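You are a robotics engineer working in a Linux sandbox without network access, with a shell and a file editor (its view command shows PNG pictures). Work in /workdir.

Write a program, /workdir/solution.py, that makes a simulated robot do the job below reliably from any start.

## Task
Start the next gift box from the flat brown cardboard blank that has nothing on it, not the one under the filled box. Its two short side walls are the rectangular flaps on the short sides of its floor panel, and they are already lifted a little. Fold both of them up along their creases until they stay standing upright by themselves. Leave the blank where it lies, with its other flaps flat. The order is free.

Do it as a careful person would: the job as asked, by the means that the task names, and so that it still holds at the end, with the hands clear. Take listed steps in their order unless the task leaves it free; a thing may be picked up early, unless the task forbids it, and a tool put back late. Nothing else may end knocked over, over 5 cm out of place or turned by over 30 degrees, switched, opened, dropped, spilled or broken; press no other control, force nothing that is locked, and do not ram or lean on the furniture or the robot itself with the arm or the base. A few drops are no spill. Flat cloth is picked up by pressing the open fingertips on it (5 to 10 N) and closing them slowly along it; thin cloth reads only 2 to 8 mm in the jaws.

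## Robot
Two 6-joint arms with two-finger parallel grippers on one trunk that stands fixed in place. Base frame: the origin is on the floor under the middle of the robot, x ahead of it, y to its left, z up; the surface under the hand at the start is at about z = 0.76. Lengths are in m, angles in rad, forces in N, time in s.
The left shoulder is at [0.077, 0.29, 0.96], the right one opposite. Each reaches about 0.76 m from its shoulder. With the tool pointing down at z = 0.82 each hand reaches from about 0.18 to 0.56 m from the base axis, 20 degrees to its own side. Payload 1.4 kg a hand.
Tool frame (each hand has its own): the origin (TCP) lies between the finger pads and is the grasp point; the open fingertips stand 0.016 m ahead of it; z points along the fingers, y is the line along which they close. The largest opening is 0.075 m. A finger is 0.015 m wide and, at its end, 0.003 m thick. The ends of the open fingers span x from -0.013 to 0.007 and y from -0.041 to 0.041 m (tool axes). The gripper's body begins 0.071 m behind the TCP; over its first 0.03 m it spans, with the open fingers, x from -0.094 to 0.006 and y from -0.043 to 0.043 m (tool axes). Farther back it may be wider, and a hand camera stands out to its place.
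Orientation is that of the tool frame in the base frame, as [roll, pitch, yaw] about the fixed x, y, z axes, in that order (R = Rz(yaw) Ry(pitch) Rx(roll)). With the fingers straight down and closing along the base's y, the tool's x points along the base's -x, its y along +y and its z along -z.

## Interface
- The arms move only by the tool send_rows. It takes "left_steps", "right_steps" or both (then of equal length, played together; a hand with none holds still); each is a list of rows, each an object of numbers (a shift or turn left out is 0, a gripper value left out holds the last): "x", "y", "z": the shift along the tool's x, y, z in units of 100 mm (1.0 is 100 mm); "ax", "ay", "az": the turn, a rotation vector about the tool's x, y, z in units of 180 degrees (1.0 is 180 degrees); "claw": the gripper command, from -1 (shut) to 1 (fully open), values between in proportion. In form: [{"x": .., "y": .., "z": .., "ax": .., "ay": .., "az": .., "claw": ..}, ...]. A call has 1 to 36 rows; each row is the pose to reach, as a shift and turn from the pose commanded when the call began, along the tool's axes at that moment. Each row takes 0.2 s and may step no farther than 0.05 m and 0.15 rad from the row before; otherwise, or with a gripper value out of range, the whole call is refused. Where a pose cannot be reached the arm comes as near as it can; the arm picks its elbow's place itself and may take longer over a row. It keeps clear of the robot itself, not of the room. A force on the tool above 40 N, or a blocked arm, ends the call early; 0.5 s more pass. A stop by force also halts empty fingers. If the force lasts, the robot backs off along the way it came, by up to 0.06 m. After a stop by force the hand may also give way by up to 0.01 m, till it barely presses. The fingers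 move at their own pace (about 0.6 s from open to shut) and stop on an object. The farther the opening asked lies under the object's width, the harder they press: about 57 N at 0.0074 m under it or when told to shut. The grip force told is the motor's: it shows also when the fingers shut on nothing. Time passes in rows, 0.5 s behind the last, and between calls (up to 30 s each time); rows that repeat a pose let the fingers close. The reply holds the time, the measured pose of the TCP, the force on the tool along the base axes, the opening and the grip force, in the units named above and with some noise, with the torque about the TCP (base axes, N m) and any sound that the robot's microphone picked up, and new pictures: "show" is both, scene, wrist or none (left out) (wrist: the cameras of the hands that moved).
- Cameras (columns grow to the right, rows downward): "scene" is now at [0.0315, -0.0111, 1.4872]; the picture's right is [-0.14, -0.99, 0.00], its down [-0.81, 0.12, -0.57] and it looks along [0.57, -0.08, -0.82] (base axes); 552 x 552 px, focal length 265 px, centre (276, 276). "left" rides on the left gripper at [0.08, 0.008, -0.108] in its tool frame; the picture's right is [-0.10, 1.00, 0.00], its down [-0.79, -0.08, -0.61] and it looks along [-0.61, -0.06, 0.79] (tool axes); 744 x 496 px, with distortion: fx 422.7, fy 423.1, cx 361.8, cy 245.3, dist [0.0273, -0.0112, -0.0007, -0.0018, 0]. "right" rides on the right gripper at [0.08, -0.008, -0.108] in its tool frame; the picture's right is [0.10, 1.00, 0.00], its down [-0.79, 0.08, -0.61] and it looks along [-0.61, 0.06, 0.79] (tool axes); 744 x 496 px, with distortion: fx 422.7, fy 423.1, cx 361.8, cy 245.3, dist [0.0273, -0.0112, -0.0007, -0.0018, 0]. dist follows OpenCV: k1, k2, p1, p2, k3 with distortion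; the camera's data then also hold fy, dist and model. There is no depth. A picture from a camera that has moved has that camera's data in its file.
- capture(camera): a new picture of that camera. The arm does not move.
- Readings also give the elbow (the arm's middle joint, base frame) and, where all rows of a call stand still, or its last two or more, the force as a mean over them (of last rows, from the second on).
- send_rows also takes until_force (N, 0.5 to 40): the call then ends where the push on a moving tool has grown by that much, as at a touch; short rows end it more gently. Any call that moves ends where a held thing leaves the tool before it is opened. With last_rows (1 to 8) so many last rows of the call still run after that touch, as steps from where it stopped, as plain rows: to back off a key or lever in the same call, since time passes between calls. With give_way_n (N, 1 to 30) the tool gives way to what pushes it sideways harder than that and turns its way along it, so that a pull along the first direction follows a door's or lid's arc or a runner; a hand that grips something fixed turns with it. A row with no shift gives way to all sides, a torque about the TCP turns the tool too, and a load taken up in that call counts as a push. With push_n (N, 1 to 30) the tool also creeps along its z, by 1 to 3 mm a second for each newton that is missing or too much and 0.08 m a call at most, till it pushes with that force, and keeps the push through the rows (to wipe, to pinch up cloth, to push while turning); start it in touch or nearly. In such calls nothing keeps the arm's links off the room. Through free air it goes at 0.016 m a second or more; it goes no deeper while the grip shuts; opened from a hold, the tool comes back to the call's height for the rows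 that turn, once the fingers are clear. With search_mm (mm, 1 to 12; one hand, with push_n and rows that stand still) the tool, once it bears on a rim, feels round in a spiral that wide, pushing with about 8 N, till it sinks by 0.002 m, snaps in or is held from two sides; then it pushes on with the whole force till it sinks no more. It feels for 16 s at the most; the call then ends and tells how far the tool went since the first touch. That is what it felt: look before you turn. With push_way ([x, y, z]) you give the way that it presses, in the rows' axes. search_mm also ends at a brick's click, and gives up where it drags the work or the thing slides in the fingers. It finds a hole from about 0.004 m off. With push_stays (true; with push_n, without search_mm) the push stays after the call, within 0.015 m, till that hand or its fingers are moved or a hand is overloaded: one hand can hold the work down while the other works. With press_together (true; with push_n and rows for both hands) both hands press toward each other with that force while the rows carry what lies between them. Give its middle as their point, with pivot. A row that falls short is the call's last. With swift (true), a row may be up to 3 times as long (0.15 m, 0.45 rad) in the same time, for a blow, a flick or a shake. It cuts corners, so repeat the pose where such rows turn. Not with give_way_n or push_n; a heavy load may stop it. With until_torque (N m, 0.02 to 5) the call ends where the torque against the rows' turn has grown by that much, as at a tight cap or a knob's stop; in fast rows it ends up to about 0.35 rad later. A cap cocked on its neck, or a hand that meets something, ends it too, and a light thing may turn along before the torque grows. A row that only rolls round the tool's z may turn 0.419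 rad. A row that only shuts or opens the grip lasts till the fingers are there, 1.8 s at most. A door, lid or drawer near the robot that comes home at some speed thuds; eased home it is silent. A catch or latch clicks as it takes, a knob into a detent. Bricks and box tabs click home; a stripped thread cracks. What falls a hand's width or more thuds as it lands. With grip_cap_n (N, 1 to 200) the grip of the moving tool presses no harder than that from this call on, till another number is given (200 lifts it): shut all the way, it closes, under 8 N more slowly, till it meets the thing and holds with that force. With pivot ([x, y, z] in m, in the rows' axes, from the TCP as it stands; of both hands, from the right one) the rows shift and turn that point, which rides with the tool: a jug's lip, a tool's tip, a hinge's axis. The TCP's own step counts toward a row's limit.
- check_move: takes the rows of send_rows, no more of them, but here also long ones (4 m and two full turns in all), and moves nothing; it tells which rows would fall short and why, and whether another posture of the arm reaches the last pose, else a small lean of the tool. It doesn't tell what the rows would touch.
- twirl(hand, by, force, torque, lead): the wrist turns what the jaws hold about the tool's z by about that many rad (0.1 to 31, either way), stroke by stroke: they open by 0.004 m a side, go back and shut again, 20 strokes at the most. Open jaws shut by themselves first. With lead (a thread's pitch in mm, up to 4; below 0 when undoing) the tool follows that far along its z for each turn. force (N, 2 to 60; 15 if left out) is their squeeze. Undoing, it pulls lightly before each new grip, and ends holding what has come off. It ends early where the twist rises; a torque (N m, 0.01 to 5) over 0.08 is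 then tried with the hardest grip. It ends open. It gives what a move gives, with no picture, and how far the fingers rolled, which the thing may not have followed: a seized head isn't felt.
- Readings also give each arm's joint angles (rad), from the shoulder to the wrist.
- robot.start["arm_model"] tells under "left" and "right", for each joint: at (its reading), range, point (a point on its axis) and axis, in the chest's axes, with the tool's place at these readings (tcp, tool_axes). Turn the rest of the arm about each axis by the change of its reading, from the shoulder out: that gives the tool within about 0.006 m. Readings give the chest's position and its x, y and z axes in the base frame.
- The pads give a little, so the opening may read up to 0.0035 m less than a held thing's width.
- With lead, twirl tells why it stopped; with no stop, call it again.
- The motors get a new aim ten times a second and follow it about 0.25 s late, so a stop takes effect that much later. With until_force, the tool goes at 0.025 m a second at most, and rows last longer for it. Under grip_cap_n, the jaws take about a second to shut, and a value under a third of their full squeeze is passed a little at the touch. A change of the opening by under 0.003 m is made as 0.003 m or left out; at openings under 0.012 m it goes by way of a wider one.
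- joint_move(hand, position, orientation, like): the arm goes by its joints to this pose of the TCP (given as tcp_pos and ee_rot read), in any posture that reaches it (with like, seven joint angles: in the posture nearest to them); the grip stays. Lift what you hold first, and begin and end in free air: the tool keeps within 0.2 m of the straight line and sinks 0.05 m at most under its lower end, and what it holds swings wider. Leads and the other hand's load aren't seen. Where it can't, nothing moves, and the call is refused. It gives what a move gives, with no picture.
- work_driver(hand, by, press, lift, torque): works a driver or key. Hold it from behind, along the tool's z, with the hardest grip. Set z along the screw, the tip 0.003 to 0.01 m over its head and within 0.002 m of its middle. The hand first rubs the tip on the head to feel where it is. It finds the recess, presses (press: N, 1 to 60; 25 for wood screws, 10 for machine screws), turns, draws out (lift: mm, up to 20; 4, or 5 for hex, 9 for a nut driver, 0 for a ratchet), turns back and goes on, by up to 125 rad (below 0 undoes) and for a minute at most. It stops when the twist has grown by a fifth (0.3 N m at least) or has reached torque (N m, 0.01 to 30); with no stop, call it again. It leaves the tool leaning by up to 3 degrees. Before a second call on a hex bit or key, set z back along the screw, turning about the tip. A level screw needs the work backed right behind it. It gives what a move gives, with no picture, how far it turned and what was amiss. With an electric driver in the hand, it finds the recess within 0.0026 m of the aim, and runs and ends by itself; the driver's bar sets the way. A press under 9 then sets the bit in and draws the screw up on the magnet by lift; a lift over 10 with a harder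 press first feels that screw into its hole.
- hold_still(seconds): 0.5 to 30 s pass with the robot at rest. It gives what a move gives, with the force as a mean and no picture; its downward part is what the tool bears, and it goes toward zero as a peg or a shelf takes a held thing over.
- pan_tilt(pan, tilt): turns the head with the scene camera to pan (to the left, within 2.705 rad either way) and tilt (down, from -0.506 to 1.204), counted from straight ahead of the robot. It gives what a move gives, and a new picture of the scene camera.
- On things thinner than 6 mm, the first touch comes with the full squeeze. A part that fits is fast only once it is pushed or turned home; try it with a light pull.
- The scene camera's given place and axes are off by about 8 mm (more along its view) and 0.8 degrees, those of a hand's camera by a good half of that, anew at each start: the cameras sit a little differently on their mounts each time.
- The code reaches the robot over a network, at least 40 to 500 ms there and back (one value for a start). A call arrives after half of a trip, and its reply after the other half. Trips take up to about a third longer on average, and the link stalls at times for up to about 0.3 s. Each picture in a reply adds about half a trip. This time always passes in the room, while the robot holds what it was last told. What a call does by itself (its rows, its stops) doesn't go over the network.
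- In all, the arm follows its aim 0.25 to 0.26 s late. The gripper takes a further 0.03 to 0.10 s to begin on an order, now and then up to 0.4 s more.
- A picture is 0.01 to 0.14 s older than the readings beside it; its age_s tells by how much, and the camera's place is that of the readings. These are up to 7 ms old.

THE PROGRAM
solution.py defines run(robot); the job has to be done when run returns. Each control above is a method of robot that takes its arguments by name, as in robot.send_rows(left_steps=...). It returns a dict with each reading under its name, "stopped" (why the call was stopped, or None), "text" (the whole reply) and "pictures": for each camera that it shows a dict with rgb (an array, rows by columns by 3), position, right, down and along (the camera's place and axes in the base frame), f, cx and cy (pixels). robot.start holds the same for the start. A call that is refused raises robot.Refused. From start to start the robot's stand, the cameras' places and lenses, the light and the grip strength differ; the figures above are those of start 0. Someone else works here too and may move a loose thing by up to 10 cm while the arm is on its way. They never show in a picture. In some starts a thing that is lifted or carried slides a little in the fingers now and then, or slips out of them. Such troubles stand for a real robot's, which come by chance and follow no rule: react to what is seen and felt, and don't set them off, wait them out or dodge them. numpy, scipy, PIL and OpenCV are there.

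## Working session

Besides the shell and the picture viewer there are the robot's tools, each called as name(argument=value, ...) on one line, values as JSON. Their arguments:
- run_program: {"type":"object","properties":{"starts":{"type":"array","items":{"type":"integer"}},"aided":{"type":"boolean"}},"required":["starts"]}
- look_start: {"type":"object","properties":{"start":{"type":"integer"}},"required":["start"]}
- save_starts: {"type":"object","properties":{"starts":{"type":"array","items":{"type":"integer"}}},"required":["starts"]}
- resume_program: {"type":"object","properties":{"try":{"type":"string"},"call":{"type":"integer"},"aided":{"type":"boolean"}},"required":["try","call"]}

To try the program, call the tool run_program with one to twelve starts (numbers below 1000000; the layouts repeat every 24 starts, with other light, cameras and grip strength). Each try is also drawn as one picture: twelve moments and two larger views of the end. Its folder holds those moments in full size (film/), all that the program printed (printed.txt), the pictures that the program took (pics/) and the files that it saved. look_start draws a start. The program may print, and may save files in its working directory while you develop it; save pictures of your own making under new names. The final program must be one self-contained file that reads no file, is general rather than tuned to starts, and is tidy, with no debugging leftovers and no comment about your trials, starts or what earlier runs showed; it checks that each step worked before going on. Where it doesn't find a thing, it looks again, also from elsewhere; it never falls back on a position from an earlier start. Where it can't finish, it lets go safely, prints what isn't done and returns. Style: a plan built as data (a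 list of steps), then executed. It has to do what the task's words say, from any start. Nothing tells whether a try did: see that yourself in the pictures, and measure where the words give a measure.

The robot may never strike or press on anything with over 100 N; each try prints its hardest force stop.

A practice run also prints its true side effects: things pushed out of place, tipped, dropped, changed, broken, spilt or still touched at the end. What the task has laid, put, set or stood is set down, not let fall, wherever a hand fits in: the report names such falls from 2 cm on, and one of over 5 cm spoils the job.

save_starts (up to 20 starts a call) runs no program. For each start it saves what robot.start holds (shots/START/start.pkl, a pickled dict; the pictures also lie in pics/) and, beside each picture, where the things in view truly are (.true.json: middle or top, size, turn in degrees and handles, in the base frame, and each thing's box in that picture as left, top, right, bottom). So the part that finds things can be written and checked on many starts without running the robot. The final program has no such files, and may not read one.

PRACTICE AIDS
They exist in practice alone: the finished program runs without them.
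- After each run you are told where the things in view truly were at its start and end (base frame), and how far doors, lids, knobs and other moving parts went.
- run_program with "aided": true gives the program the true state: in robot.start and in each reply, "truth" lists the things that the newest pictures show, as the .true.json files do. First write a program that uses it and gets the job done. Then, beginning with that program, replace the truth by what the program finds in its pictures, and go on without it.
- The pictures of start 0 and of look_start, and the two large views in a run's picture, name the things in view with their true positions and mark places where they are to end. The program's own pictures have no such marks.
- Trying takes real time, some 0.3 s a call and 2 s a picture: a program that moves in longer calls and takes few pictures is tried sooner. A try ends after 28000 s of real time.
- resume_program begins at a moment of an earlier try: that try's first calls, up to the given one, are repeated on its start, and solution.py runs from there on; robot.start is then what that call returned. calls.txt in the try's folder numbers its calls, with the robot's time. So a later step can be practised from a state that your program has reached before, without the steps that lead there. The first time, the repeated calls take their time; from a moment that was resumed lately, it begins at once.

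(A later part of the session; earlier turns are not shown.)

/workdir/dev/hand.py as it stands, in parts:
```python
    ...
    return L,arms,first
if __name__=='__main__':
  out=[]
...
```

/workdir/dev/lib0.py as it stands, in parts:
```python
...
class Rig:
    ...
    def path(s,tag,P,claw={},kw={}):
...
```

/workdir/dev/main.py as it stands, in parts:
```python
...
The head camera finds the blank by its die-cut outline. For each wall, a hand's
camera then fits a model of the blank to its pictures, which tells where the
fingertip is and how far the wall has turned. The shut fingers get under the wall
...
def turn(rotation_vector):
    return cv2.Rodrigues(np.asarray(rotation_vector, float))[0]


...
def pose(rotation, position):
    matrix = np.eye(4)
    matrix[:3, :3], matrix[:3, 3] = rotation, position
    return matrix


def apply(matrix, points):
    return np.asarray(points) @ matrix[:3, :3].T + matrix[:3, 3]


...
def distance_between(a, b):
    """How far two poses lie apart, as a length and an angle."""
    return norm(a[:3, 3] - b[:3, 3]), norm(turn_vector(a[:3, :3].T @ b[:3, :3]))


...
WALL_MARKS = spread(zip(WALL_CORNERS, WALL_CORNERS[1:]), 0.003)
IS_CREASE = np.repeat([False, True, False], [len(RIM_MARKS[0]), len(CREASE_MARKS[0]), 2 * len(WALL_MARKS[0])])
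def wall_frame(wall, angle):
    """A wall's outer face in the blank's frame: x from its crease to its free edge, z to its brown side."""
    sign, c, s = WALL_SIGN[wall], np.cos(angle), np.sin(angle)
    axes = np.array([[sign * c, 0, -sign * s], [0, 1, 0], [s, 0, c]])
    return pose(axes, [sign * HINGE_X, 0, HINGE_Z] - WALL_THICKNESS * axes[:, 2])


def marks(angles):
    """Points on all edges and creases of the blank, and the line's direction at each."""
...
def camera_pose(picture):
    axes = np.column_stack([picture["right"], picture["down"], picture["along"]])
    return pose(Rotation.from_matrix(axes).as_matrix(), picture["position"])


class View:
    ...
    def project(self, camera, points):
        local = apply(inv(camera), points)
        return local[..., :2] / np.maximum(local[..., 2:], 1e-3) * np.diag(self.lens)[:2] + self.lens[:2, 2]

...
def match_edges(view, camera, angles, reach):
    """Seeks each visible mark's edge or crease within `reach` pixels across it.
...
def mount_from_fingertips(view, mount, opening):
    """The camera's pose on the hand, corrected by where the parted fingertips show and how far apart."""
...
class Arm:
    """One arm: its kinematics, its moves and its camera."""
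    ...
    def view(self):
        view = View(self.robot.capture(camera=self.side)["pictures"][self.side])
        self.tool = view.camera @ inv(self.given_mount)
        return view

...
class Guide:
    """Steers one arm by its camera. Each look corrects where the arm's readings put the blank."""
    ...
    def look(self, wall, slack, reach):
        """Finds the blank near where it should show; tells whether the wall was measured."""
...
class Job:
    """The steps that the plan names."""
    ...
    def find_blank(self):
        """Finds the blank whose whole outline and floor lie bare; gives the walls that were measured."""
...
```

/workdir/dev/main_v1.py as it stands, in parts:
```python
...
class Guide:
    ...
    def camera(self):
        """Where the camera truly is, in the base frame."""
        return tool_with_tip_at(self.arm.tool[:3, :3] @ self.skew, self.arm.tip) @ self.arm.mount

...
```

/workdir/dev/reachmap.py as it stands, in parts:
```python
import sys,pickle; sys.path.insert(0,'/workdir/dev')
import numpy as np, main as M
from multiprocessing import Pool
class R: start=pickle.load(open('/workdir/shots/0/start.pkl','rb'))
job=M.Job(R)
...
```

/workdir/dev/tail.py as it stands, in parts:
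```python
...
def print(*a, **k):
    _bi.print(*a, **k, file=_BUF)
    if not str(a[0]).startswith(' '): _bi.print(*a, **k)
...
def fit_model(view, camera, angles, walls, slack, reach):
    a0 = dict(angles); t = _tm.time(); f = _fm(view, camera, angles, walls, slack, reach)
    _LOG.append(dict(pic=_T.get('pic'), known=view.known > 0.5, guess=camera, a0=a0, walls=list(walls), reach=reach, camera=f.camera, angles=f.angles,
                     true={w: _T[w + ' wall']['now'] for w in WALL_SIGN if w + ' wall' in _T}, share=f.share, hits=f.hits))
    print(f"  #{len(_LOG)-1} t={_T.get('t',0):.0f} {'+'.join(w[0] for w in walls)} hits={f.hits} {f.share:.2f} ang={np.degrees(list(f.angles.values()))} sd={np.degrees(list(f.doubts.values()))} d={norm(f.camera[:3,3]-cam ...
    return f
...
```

View /tmp/sb.png

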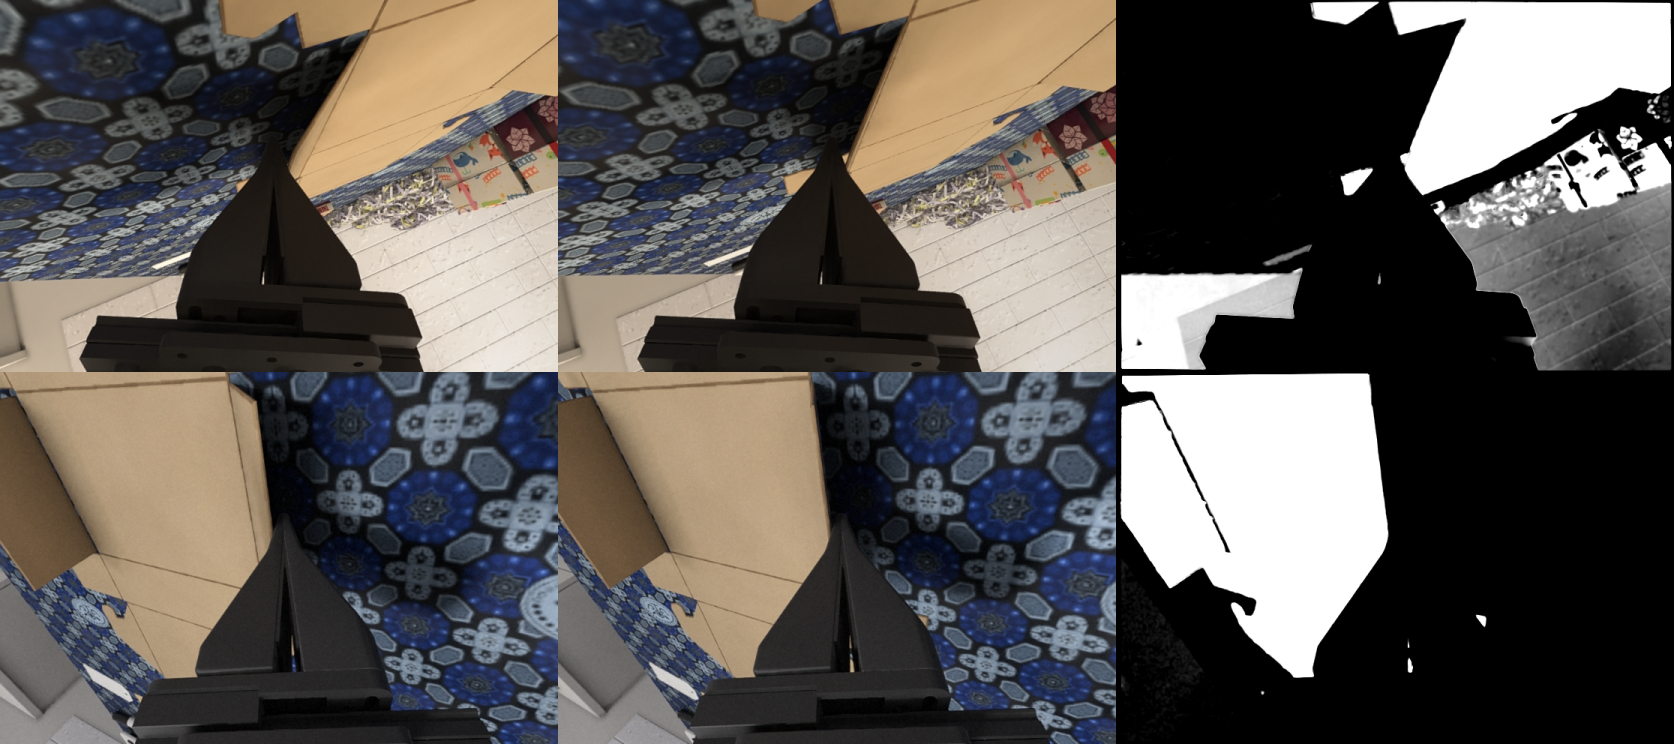

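```bash
cd /workdir; cat > dev/replay_unaided.py <<'EOF'
# replays the looks of an unaided run from its saved pictures
import sys,json,glob,pickle,importlib,os; sys.path.insert(0,'/workdir/dev')
import numpy as np, cv2
from PIL import Image
np.set_printoptions(precision=1,suppress=True,linewidth=200)
def load(p):
    d=json.load(open(p[:-4]+'.json')); d['rgb']=np.array(Image.open(p).convert('RGB')); return d
START=pickle.load(open('/workdir/shots/0/start.pkl','rb'))
def replay(M,run,verbose=False):
    pics=[p for p in sorted(glob.glob(run+'/pics/*.png')) if not os.path.basename(p).startswith('000')]
    class R:
        start=START; Refused=ValueError
        def capture(s,camera): return {'pictures':{camera:s.pic}}
        def pan_tilt(s,**k): return {'pictures':{'scene':s.pic}}
    r=R(); job=M.Job(r); arms={a.side:a for a in job.arms}
    fm=M.fit_model; last={}
    def fit_model(*a):
        last['args']=(a[0],a[1],dict(a[2]))+a[3:]; last['f']=fm(*a); return last['f']
    M.fit_model=fit_model
    out=[]; g=None; prev=None
    try:
      for p in pics:
        r.pic=load(p); side=p[:-4].split('_')[-1]
        if side=='scene': job.find_blank(); g=None; continue
        arm=arms[side]
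        if arm.mount is None:
            arm.opening=0.03; arm.mount=M.mount_from_fingertips(arm.view(),arm.given_mount,arm.opening); g=None; continue
        if g is None or g.arm is not arm: g=M.Guide(arm,job.blank,job.angles); prev=None
        cam=M.camera_pose(r.pic)
        swing=prev is None or M.distance_between(prev,cam)[1]>0.12
        prev=cam; b=g.blank
        try: ok=g.look(side,*(g.AFTER_SWING if swing else g.AFTER_SHIFT))
        except M.Setback: ok='REJECT'
        f=last['f']; out.append((os.path.basename(p),ok,f,last['args'],swing))
        if verbose: print(os.path.basename(p),'swing' if swing else 'shift',ok,f.hits,f'{f.share:.2f}',np.degrees(list(f.angles.values())),np.degrees(list(f.doubts.values())),f'd={np.linalg.norm(f.camera[:3,3]-last["args"][1][:3,3])*1e3:.1f}',g.tip*1e3)
    finally: M.fit_model=fm
    return out
if __name__=='__main__':
    M=importlib.import_module(sys.argv[1])
    for run in sys.argv[2:]: print(run); replay(M,run,True)
EOF
python dev/replay_unaided.py main runs/025_start88442 runs/025_start130567
```

```text
runs/025_start88442
010_right.png swing True 504 1.00 [33.6 30.8] [1.8 1.8] d=21.1 [  12.3 -142.4  170.5]
012_right.png swing True 392 0.96 [31.4 30.2] [0.9 0.6] d=0.8 [ 207.6 -123.2  113.9]
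015_right.png shift True 271 0.92 [31.6 30.2] [1.5 0.8] d=2.5 [180.4 -64.4  45.6]
017_right.png shift True 170 0.88 [31.7 31.3] [2.5 0.6] d=3.9 [162.5 -45.2  12.5]
020_right.png shift True 201 0.92 [31.6 31.6] [1.8 0.6] d=1.0 [141.6 -39.6   8.2]
022_right.png shift True 217 0.90 [31.2 38.4] [1.5 0.6] d=2.3 [135.4 -39.5  17.2]
024_right.png shift False 221 0.90 [30.9 48. ] [ 1.2 11.5] d=1.8 [129.1 -38.3  24.9]
030_right.png swing True 509 1.00 [33.1 48.8] [1.7 1.1] d=19.6 [  15.5 -147.   170.1]
033_right.png swing True 385 0.98 [31.5 48.4] [0.9 0.6] d=2.2 [188.6 -98.9 114.7]
035_right.png shift True 286 0.95 [31.2 48.9] [0.9 0.6] d=1.3 [167.6 -58.9  59.7]
038_right.png shift True 236 0.90 [31.5 49.1] [1.7 0.5] d=0.5 [152.3 -38.2  29.1]
040_right.png shift True 259 0.93 [30.5 50.8] [0.8 0.6] d=4.4 [126.2 -47.6  21.5]
042_right.png shift True 260 0.94 [31.  61.3] [0.7 0.6] d=1.7 [116.1 -42.   23.7]
045_right.png shift True 266 0.93 [30.9 70.1] [0.7 0.6] d=1.0 [107.5 -36.2  26.7]
047_right.png shift True 272 0.94 [30.8 79.3] [0.7 0.6] d=0.2 [ 98. -40.  27.]
049_right.png shift True 280 0.96 [30.9 83. ] [0.7 0.6] d=0.0 [ 95.7 -39.5  26.9]
052_right.png shift True 273 0.95 [30.9 87.5] [0.7 0.6] d=0.7 [ 93.5 -39.1  27.1]
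054_right.png shift True 276 0.95 [31.  87.9] [0.6 0.6] d=0.3 [ 93.4 -39.4  27.3]
056_right.png shift True 275 0.96 [30.9 89.4] [0.6 0.6] d=0.8 [ 92.7 -39.4  27.6]
062_right.png swing True 467 0.97 [32.  88.7] [1.7 0.6] d=3.4 [  28.8 -133.4  164.3]
070_left.png swing True 494 0.92 [30.6 88.7] [ 0.5 11.5] d=13.8 [-168.    -6.8  166.3]
072_left.png swing True 360 0.90 [30.2 90.3] [0.5 1.6] d=12.3 [-206.4  -19.7  105.1]
075_left.png shift True 286 0.88 [30.3 89.4] [0.8 4.7] d=2.9 [-176.8  -15.3   49. ]
078_left.png shift True 257 0.82 [30.5 88.7] [ 0.6 11.5] d=1.5 [-164.6  -19.6   11.1]
080_left.png shift True 251 0.87 [31.2 90. ] [1.2 6.2] d=0.7 [-142.   -18.9   16.1]
082_left.png shift True 258 0.90 [35.4 86.1] [0.8 4.1] d=2.0 [-138.1  -20.8   21. ]
085_left.png shift True 259 0.90 [41.8 86.4] [0.8 3.2] d=2.5 [-134.3  -20.4   26.8]
087_left.png shift True 264 0.85 [53.4 91.5] [0.8 1.8] d=2.2 [-125.2  -18.8   35.1]
089_left.png shift True 276 0.85 [65.7 89.5] [0.4 1.4] d=2.5 [-113.9  -19.5   40.6]
092_left.png shift True 280 0.92 [75.  88.7] [0.6 1.4] d=1.6 [-104.   -19.5   40.5]
094_left.png shift True 288 0.93 [84.6 87.9] [0.7 1.2] d=0.4 [-96.  -19.6  40.1]
096_left.png shift True 288 0.92 [88.4 87.7] [0.7 1.2] d=0.3 [-93.2 -20.2  40.2]
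098_left.png shift True 288 0.93 [89.8 87.8] [0.7 1.2] d=0.3 [-92.2 -19.9  40.2]
104_left.png swing True 525 0.92 [89.2 91.8] [0.5 6.7] d=8.1 [-147.    -3.6  175.6]
runs/025_start130567
011_right.png swing True 541 1.00 [31.6 31.5] [1.4 1.5] d=20.2 [  23.5 -142.3  172.4]
013_right.png swing True 399 1.00 [30.3 30.3] [0.8 0.6] d=2.4 [ 206.3 -107.8  110.2]
016_right.png shift True 305 0.98 [31.1 30. ] [1.7 0.7] d=0.6 [180.9 -57.3  48.8]
018_right.png shift True 238 0.94 [30.7 30.7] [3.  0.4] d=0.8 [162.4 -39.6  13.3]
021_right.png shift True 233 0.93 [31.2 30.7] [1.7 0.5] d=1.4 [139.9 -43.5   6.1]
023_right.png shift True 238 0.95 [30.8 36.9] [1.5 0.5] d=1.8 [135.  -40.   12.8]
025_right.png shift True 243 0.96 [31.  45.7] [1.4 0.5] d=1.5 [129.5 -38.4  22. ]
028_right.png shift True 276 0.97 [30.6 55.9] [0.8 0.6] d=2.0 [121.7 -39.8  28.9]
030_right.png shift True 279 0.97 [30.3 66.5] [0.7 0.5] d=0.4 [111.4 -41.   32.2]
032_right.png shift True 289 0.98 [30.2 76.5] [0.6 0.5] d=0.5 [101.3 -40.2  32.6]
035_right.png shift True 292 0.97 [30.2 84.4] [0.6 0.5] d=0.5 [ 95.7 -39.4  32.6]
037_right.png shift True 295 0.97 [30.1 88.7] [0.6 0.5] d=0.5 [ 93.3 -39.4  32.7]
042_right.png swing True 514 0.99 [31.1 88.7] [1.4 0.5] d=1.4 [  40.6 -135.8  167.5]
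050_left.png swing True 524 1.00 [30.5 88.7] [ 0.5 11.5] d=15.1 [-157.7  -10.9  169.2]
053_left.png swing True 391 0.96 [29.7 88.8] [0.6 1.3] d=5.2 [-209.4  -22.6  110.7]
055_left.png shift True 328 0.94 [29.7 88.3] [0.6 1.6] d=2.3 [-177.4  -16.8   46.7]
058_left.png shift True 284 0.93 [28.9 88.8] [1.  2.7] d=1.8 [-165.3  -18.9   11.2]
060_left.png shift True 268 0.91 [28.7 89.1] [1.1 1.9] d=1.1 [-143.7  -19.7   13.7]
062_left.png shift True 269 0.91 [32.2 89.1] [1.  1.7] d=1.7 [-139.7  -20.4   18.1]
065_left.png shift True 275 0.92 [38.9 88.9] [1.  1.5] d=2.7 [-136.   -19.9   24.5]
067_left.png shift True 281 0.92 [48.9 89.5] [0.9 1.2] d=2.1 [-128.4  -18.1   31.1]
069_left.png shift True 292 0.91 [61.1 88.8] [0.6 1.1] d=1.4 [-117.9  -19.2   37.9]
075_left.png swing True 533 1.00 [61.2 87.4] [ 0.4 11.5] d=19.4 [-163.7   -6.4  171.4]
078_left.png swing True 379 0.96 [60.6 88.7] [0.8 1.1] d=4.5 [-178.2  -22.3  110.2]
080_left.png shift True 308 0.91 [60.1 89.7] [1.  1.1] d=1.8 [-153.8  -16.3   69.1]
082_left.png shift True 303 0.92 [60.8 89.1] [0.7 1.3] d=1.1 [-140.1  -20.1   35. ]
085_left.png shift True 287 0.90 [60.4 89.4] [0.8 1.1] d=1.4 [-121.2  -19.4   38.2]
087_left.png shift True 288 0.89 [70.6 88.9] [0.7 1. ] d=0.4 [-107.7  -19.6   38.5]
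089_left.png shift True 293 0.90 [79.5 88.9] [0.7 1. ] d=0.4 [-99.7 -20.   38.2]
092_left.png shift True 290 0.88 [86.3 89. ] [0.9 1. ] d=0.2 [-95.  -19.6  38.5]
094_left.png shift True 290 0.88 [88.5 89.2] [0.9 1. ] d=0.3 [-93.5 -19.6  37.8]
096_left.png shift True 293 0.88 [89.8 89.1] [0.9 1. ] d=0.1 [-92.7 -19.9  38.1]
101_left.png swing True 550 0.99 [90.6 85.5] [0.4 7.5] d=3.8 [-139.8   -1.8  170.1]
```

```bash
cd /workdir; cat > /tmp/pert.py <<'EOF'
import sys; sys.path.insert(0,'/workdir/dev')
import numpy as np, cv2, importlib, replay_unaided as RU
from multiprocessing import Pool
cv2.setNumThreads(1)
M=importlib.import_module(sys.argv[1])
np.set_printoptions(precision=1,suppress=True,linewidth=200)
cases=[]
for run,name in (('runs/025_start88442','024_right.png'),('runs/025_start130567','069_left.png')):
    e=[e for e in RU.replay(M,run) if e[0]==name][0]; cases.append((name,e[3]))
def one(a):
    c,seed=a; name,(view,cam,angles,walls,slack,reach)=cases[c]; g=np.random.default_rng(seed)
    cam=M.pose(M.turn(g.normal(0,.003,3))@cam[:3,:3],cam[:3,3]+g.normal(0,.001,3))
    angles={k:v+g.normal(0,.01) for k,v in angles.items()}
    f=M.fit_model(view,cam,angles,walls,slack,reach)
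    return name,f.sound,f.hits,round(f.share,2),np.degrees(list(f.angles.values())),np.degrees(list(f.doubts.values())),round(np.linalg.norm(f.camera[:3,3]-cam[:3,3])*1e3,1)
with Pool() as p:
    for r in p.map(one,[(c,s) for c in (0,1) for s in range(14)]): print(*r)
EOF
python /tmp/pert.py main; python - <<'EOF'
import pickle,numpy as np,sys
sys.path.insert(0,'/workdir/dev'); import main as M
for s in (0,1,2):
    S=pickle.load(open(f'/workdir/shots/{s}/start.pkl','rb'))
    class R: start=S
    for side in ('left','right'):
        print(np.round(M.Arm(R,side).given_mount[:3].ravel(),4))
EOF
```

```text
024_right.png True 220 0.92 [30.9 46.8] [1.2 0.8] 2.8
024_right.png True 220 0.92 [30.9 48. ] [ 1.1 11.5] 3.5
024_right.png True 219 0.92 [30.9 48. ] [ 1.2 11.5] 4.9
024_right.png True 217 0.92 [30.8 48. ] [ 1.1 11.5] 2.7
024_right.png False 220 0.75 [30.9 47.1] [1.2 5.3] 3.1
024_right.png False 220 0.75 [30.8 47. ] [1.1 3.6] 1.9
024_right.png True 221 0.91 [30.9 48. ] [ 1.2 11.5] 2.9
024_right.png True 220 0.9 [31. 48.] [ 1.2 11.5] 2.8
024_right.png True 222 0.9 [30.9 48. ] [ 1.1 11.5] 3.5
024_right.png False 221 0.75 [30.9 47. ] [1.2 3.5] 1.6
024_right.png True 221 0.92 [30.9 48. ] [ 1.1 11.5] 2.2
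024_right.png True 217 0.93 [31.  46.8] [1.2 0.7] 3.1
024_right.png True 217 0.93 [31.  46.8] [1.2 0.7] 1.7
024_right.png True 222 0.9 [30.9 48. ] [ 1.2 11.5] 2.0
069_left.png True 259 0.88 [60.  89.8] [11.5  1. ] 1.5
069_left.png True 275 0.78 [60.2 89.4] [0.9 1.1] 1.5
069_left.png True 259 0.88 [60.  89.8] [11.5  1. ] 2.4
069_left.png True 259 0.88 [60.  89.8] [11.5  1. ] 1.1
069_left.png True 259 0.88 [60.  89.8] [11.5  1. ] 2.6
069_left.png False 259 0.76 [60.  89.7] [11.5  1. ] 1.4
069_left.png False 259 0.76 [60.  89.8] [11.5  1. ] 1.6
069_left.png False 272 0.77 [60.1 89.4] [1.  1.1] 1.6
069_left.png True 259 0.88 [60.  89.8] [11.5  1. ] 3.0
069_left.png False 275 0.78 [60.1 89.4] [0.9 1.1] 1.1
069_left.png False 268 0.76 [59.7 89.6] [1.1 1.1] 1.2
069_left.png True 259 0.88 [60.  89.8] [11.5  1. ] 0.9
069_left.png True 259 0.88 [60.  89.8] [11.5  1. ] 2.1
069_left.png True 259 0.88 [60.  89.8] [11.5  1. ] 1.5
[-9.620e-02 -7.880e-01 -6.081e-01  8.010e-02  9.954e-01 -7.630e-02
 -5.860e-02  6.900e-03 -2.000e-04 -6.109e-01  7.917e-01 -1.076e-01]
[ 9.890e-02 -7.878e-01 -6.079e-01  7.920e-02  9.951e-01  7.810e-02
  6.070e-02 -7.800e-03 -4.000e-04 -6.109e-01  7.917e-01 -1.079e-01]
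[-9.770e-02 -7.869e-01 -6.093e-01  7.870e-02  9.952e-01 -7.780e-02
 -5.910e-02  7.700e-03 -9.000e-04 -6.121e-01  7.908e-01 -1.077e-01]
[ 9.800e-02 -7.859e-01 -6.105e-01  8.050e-02  9.952e-01  7.710e-02
  6.040e-02 -7.400e-03 -4.000e-04 -6.135e-01  7.897e-01 -1.080e-01]
[-9.860e-02 -7.863e-01 -6.099e-01  8.020e-02  9.951e-01 -7.810e-02
 -6.030e-02  6.800e-03 -2.000e-04 -6.129e-01  7.902e-01 -1.082e-01]
[ 9.730e-02 -7.864e-01 -6.100e-01  7.930e-02  9.953e-01  7.740e-02
  5.900e-02 -7.800e-03  8.000e-04 -6.129e-01  7.902e-01 -1.081e-01]
```

```bash
cd /workdir; cat > /tmp/vis.py <<'EOF'
import sys; sys.path.insert(0,'/workdir/dev')
import numpy as np, cv2, importlib, replay_unaided as RU
M=importlib.import_module(sys.argv[1])
ims=[]
for run,name,seed in (('runs/025_start88442','024_right.png',4),('runs/025_start130567','069_left.png',5)):
    e=[e for e in RU.replay(M,run) if e[0]==name][0]; view,cam,angles,walls,slack,reach=e[3]
    g=np.random.default_rng(seed)
    cam=M.pose(M.turn(g.normal(0,.003,3))@cam[:3,:3],cam[:3,3]+g.normal(0,.001,3))
    angles={k:v+g.normal(0,.01) for k,v in angles.items()}
    f=M.fit_model(view,cam,angles,walls,slack,reach)
    d=RU.load(f'{run}/pics/{name}')
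    im=cv2.undistort(d['rgb'],view.lens,np.array(d['dist']))[:300,200:744] if 'right' in name else cv2.undistort(d['rgb'],view.lens,np.array(d['dist']))[:300,0:544]
    off=np.array([200,0]) if 'right' in name else np.zeros(2)
    im=cv2.resize(im,None,fx=2,fy=2).copy()
    ch,n,found,good=M.match_edges(view,f.camera,f.angles,3)
    px=view.project(f.camera,M.marks(f.angles)[0][ch]); err=((px-found)*n).sum(1); hit=good&(abs(err)<2)
    for p,h,c in zip(px,hit,M.IS_CREASE[ch]):
        cv2.circle(im,tuple(int(v) for v in (p-off+.5)*2),2,((0,255,255) if c else (0,255,0)) if h else ((255,0,255) if c else (255,0,0)),-1)
    w=walls[0]; fr=M.wall_frame(w,f.angles[w]); eye=M.apply(np.linalg.inv(fr),f.camera[:3,3])
    print(name,f.share,'eye in wall frame mm',np.round(eye*1e3,1),'missing wall marks',((ch>=len(M.IS_CREASE)-2*len(M.WALL_MARKS[0]))&~hit).sum(),'edge n',(~M.IS_CREASE[ch]).sum(),'miss',(~hit&~M.IS_CREASE[ch]).sum())
    ims.append(im)
cv2.imwrite('/tmp/vis.png',np.vstack(ims)[...,::-1])
EOF
python /tmp/vis.py main
```

```text
024_right.png 0.7484662576687117 eye in wall frame mm [ 106.  -171.6    1.5] missing wall marks 0 edge n 132 miss 11
069_left.png 0.7583333333333333 eye in wall frame mm [174.4 -85.4  -1.1] missing wall marks 6 edge n 125 miss 31
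```

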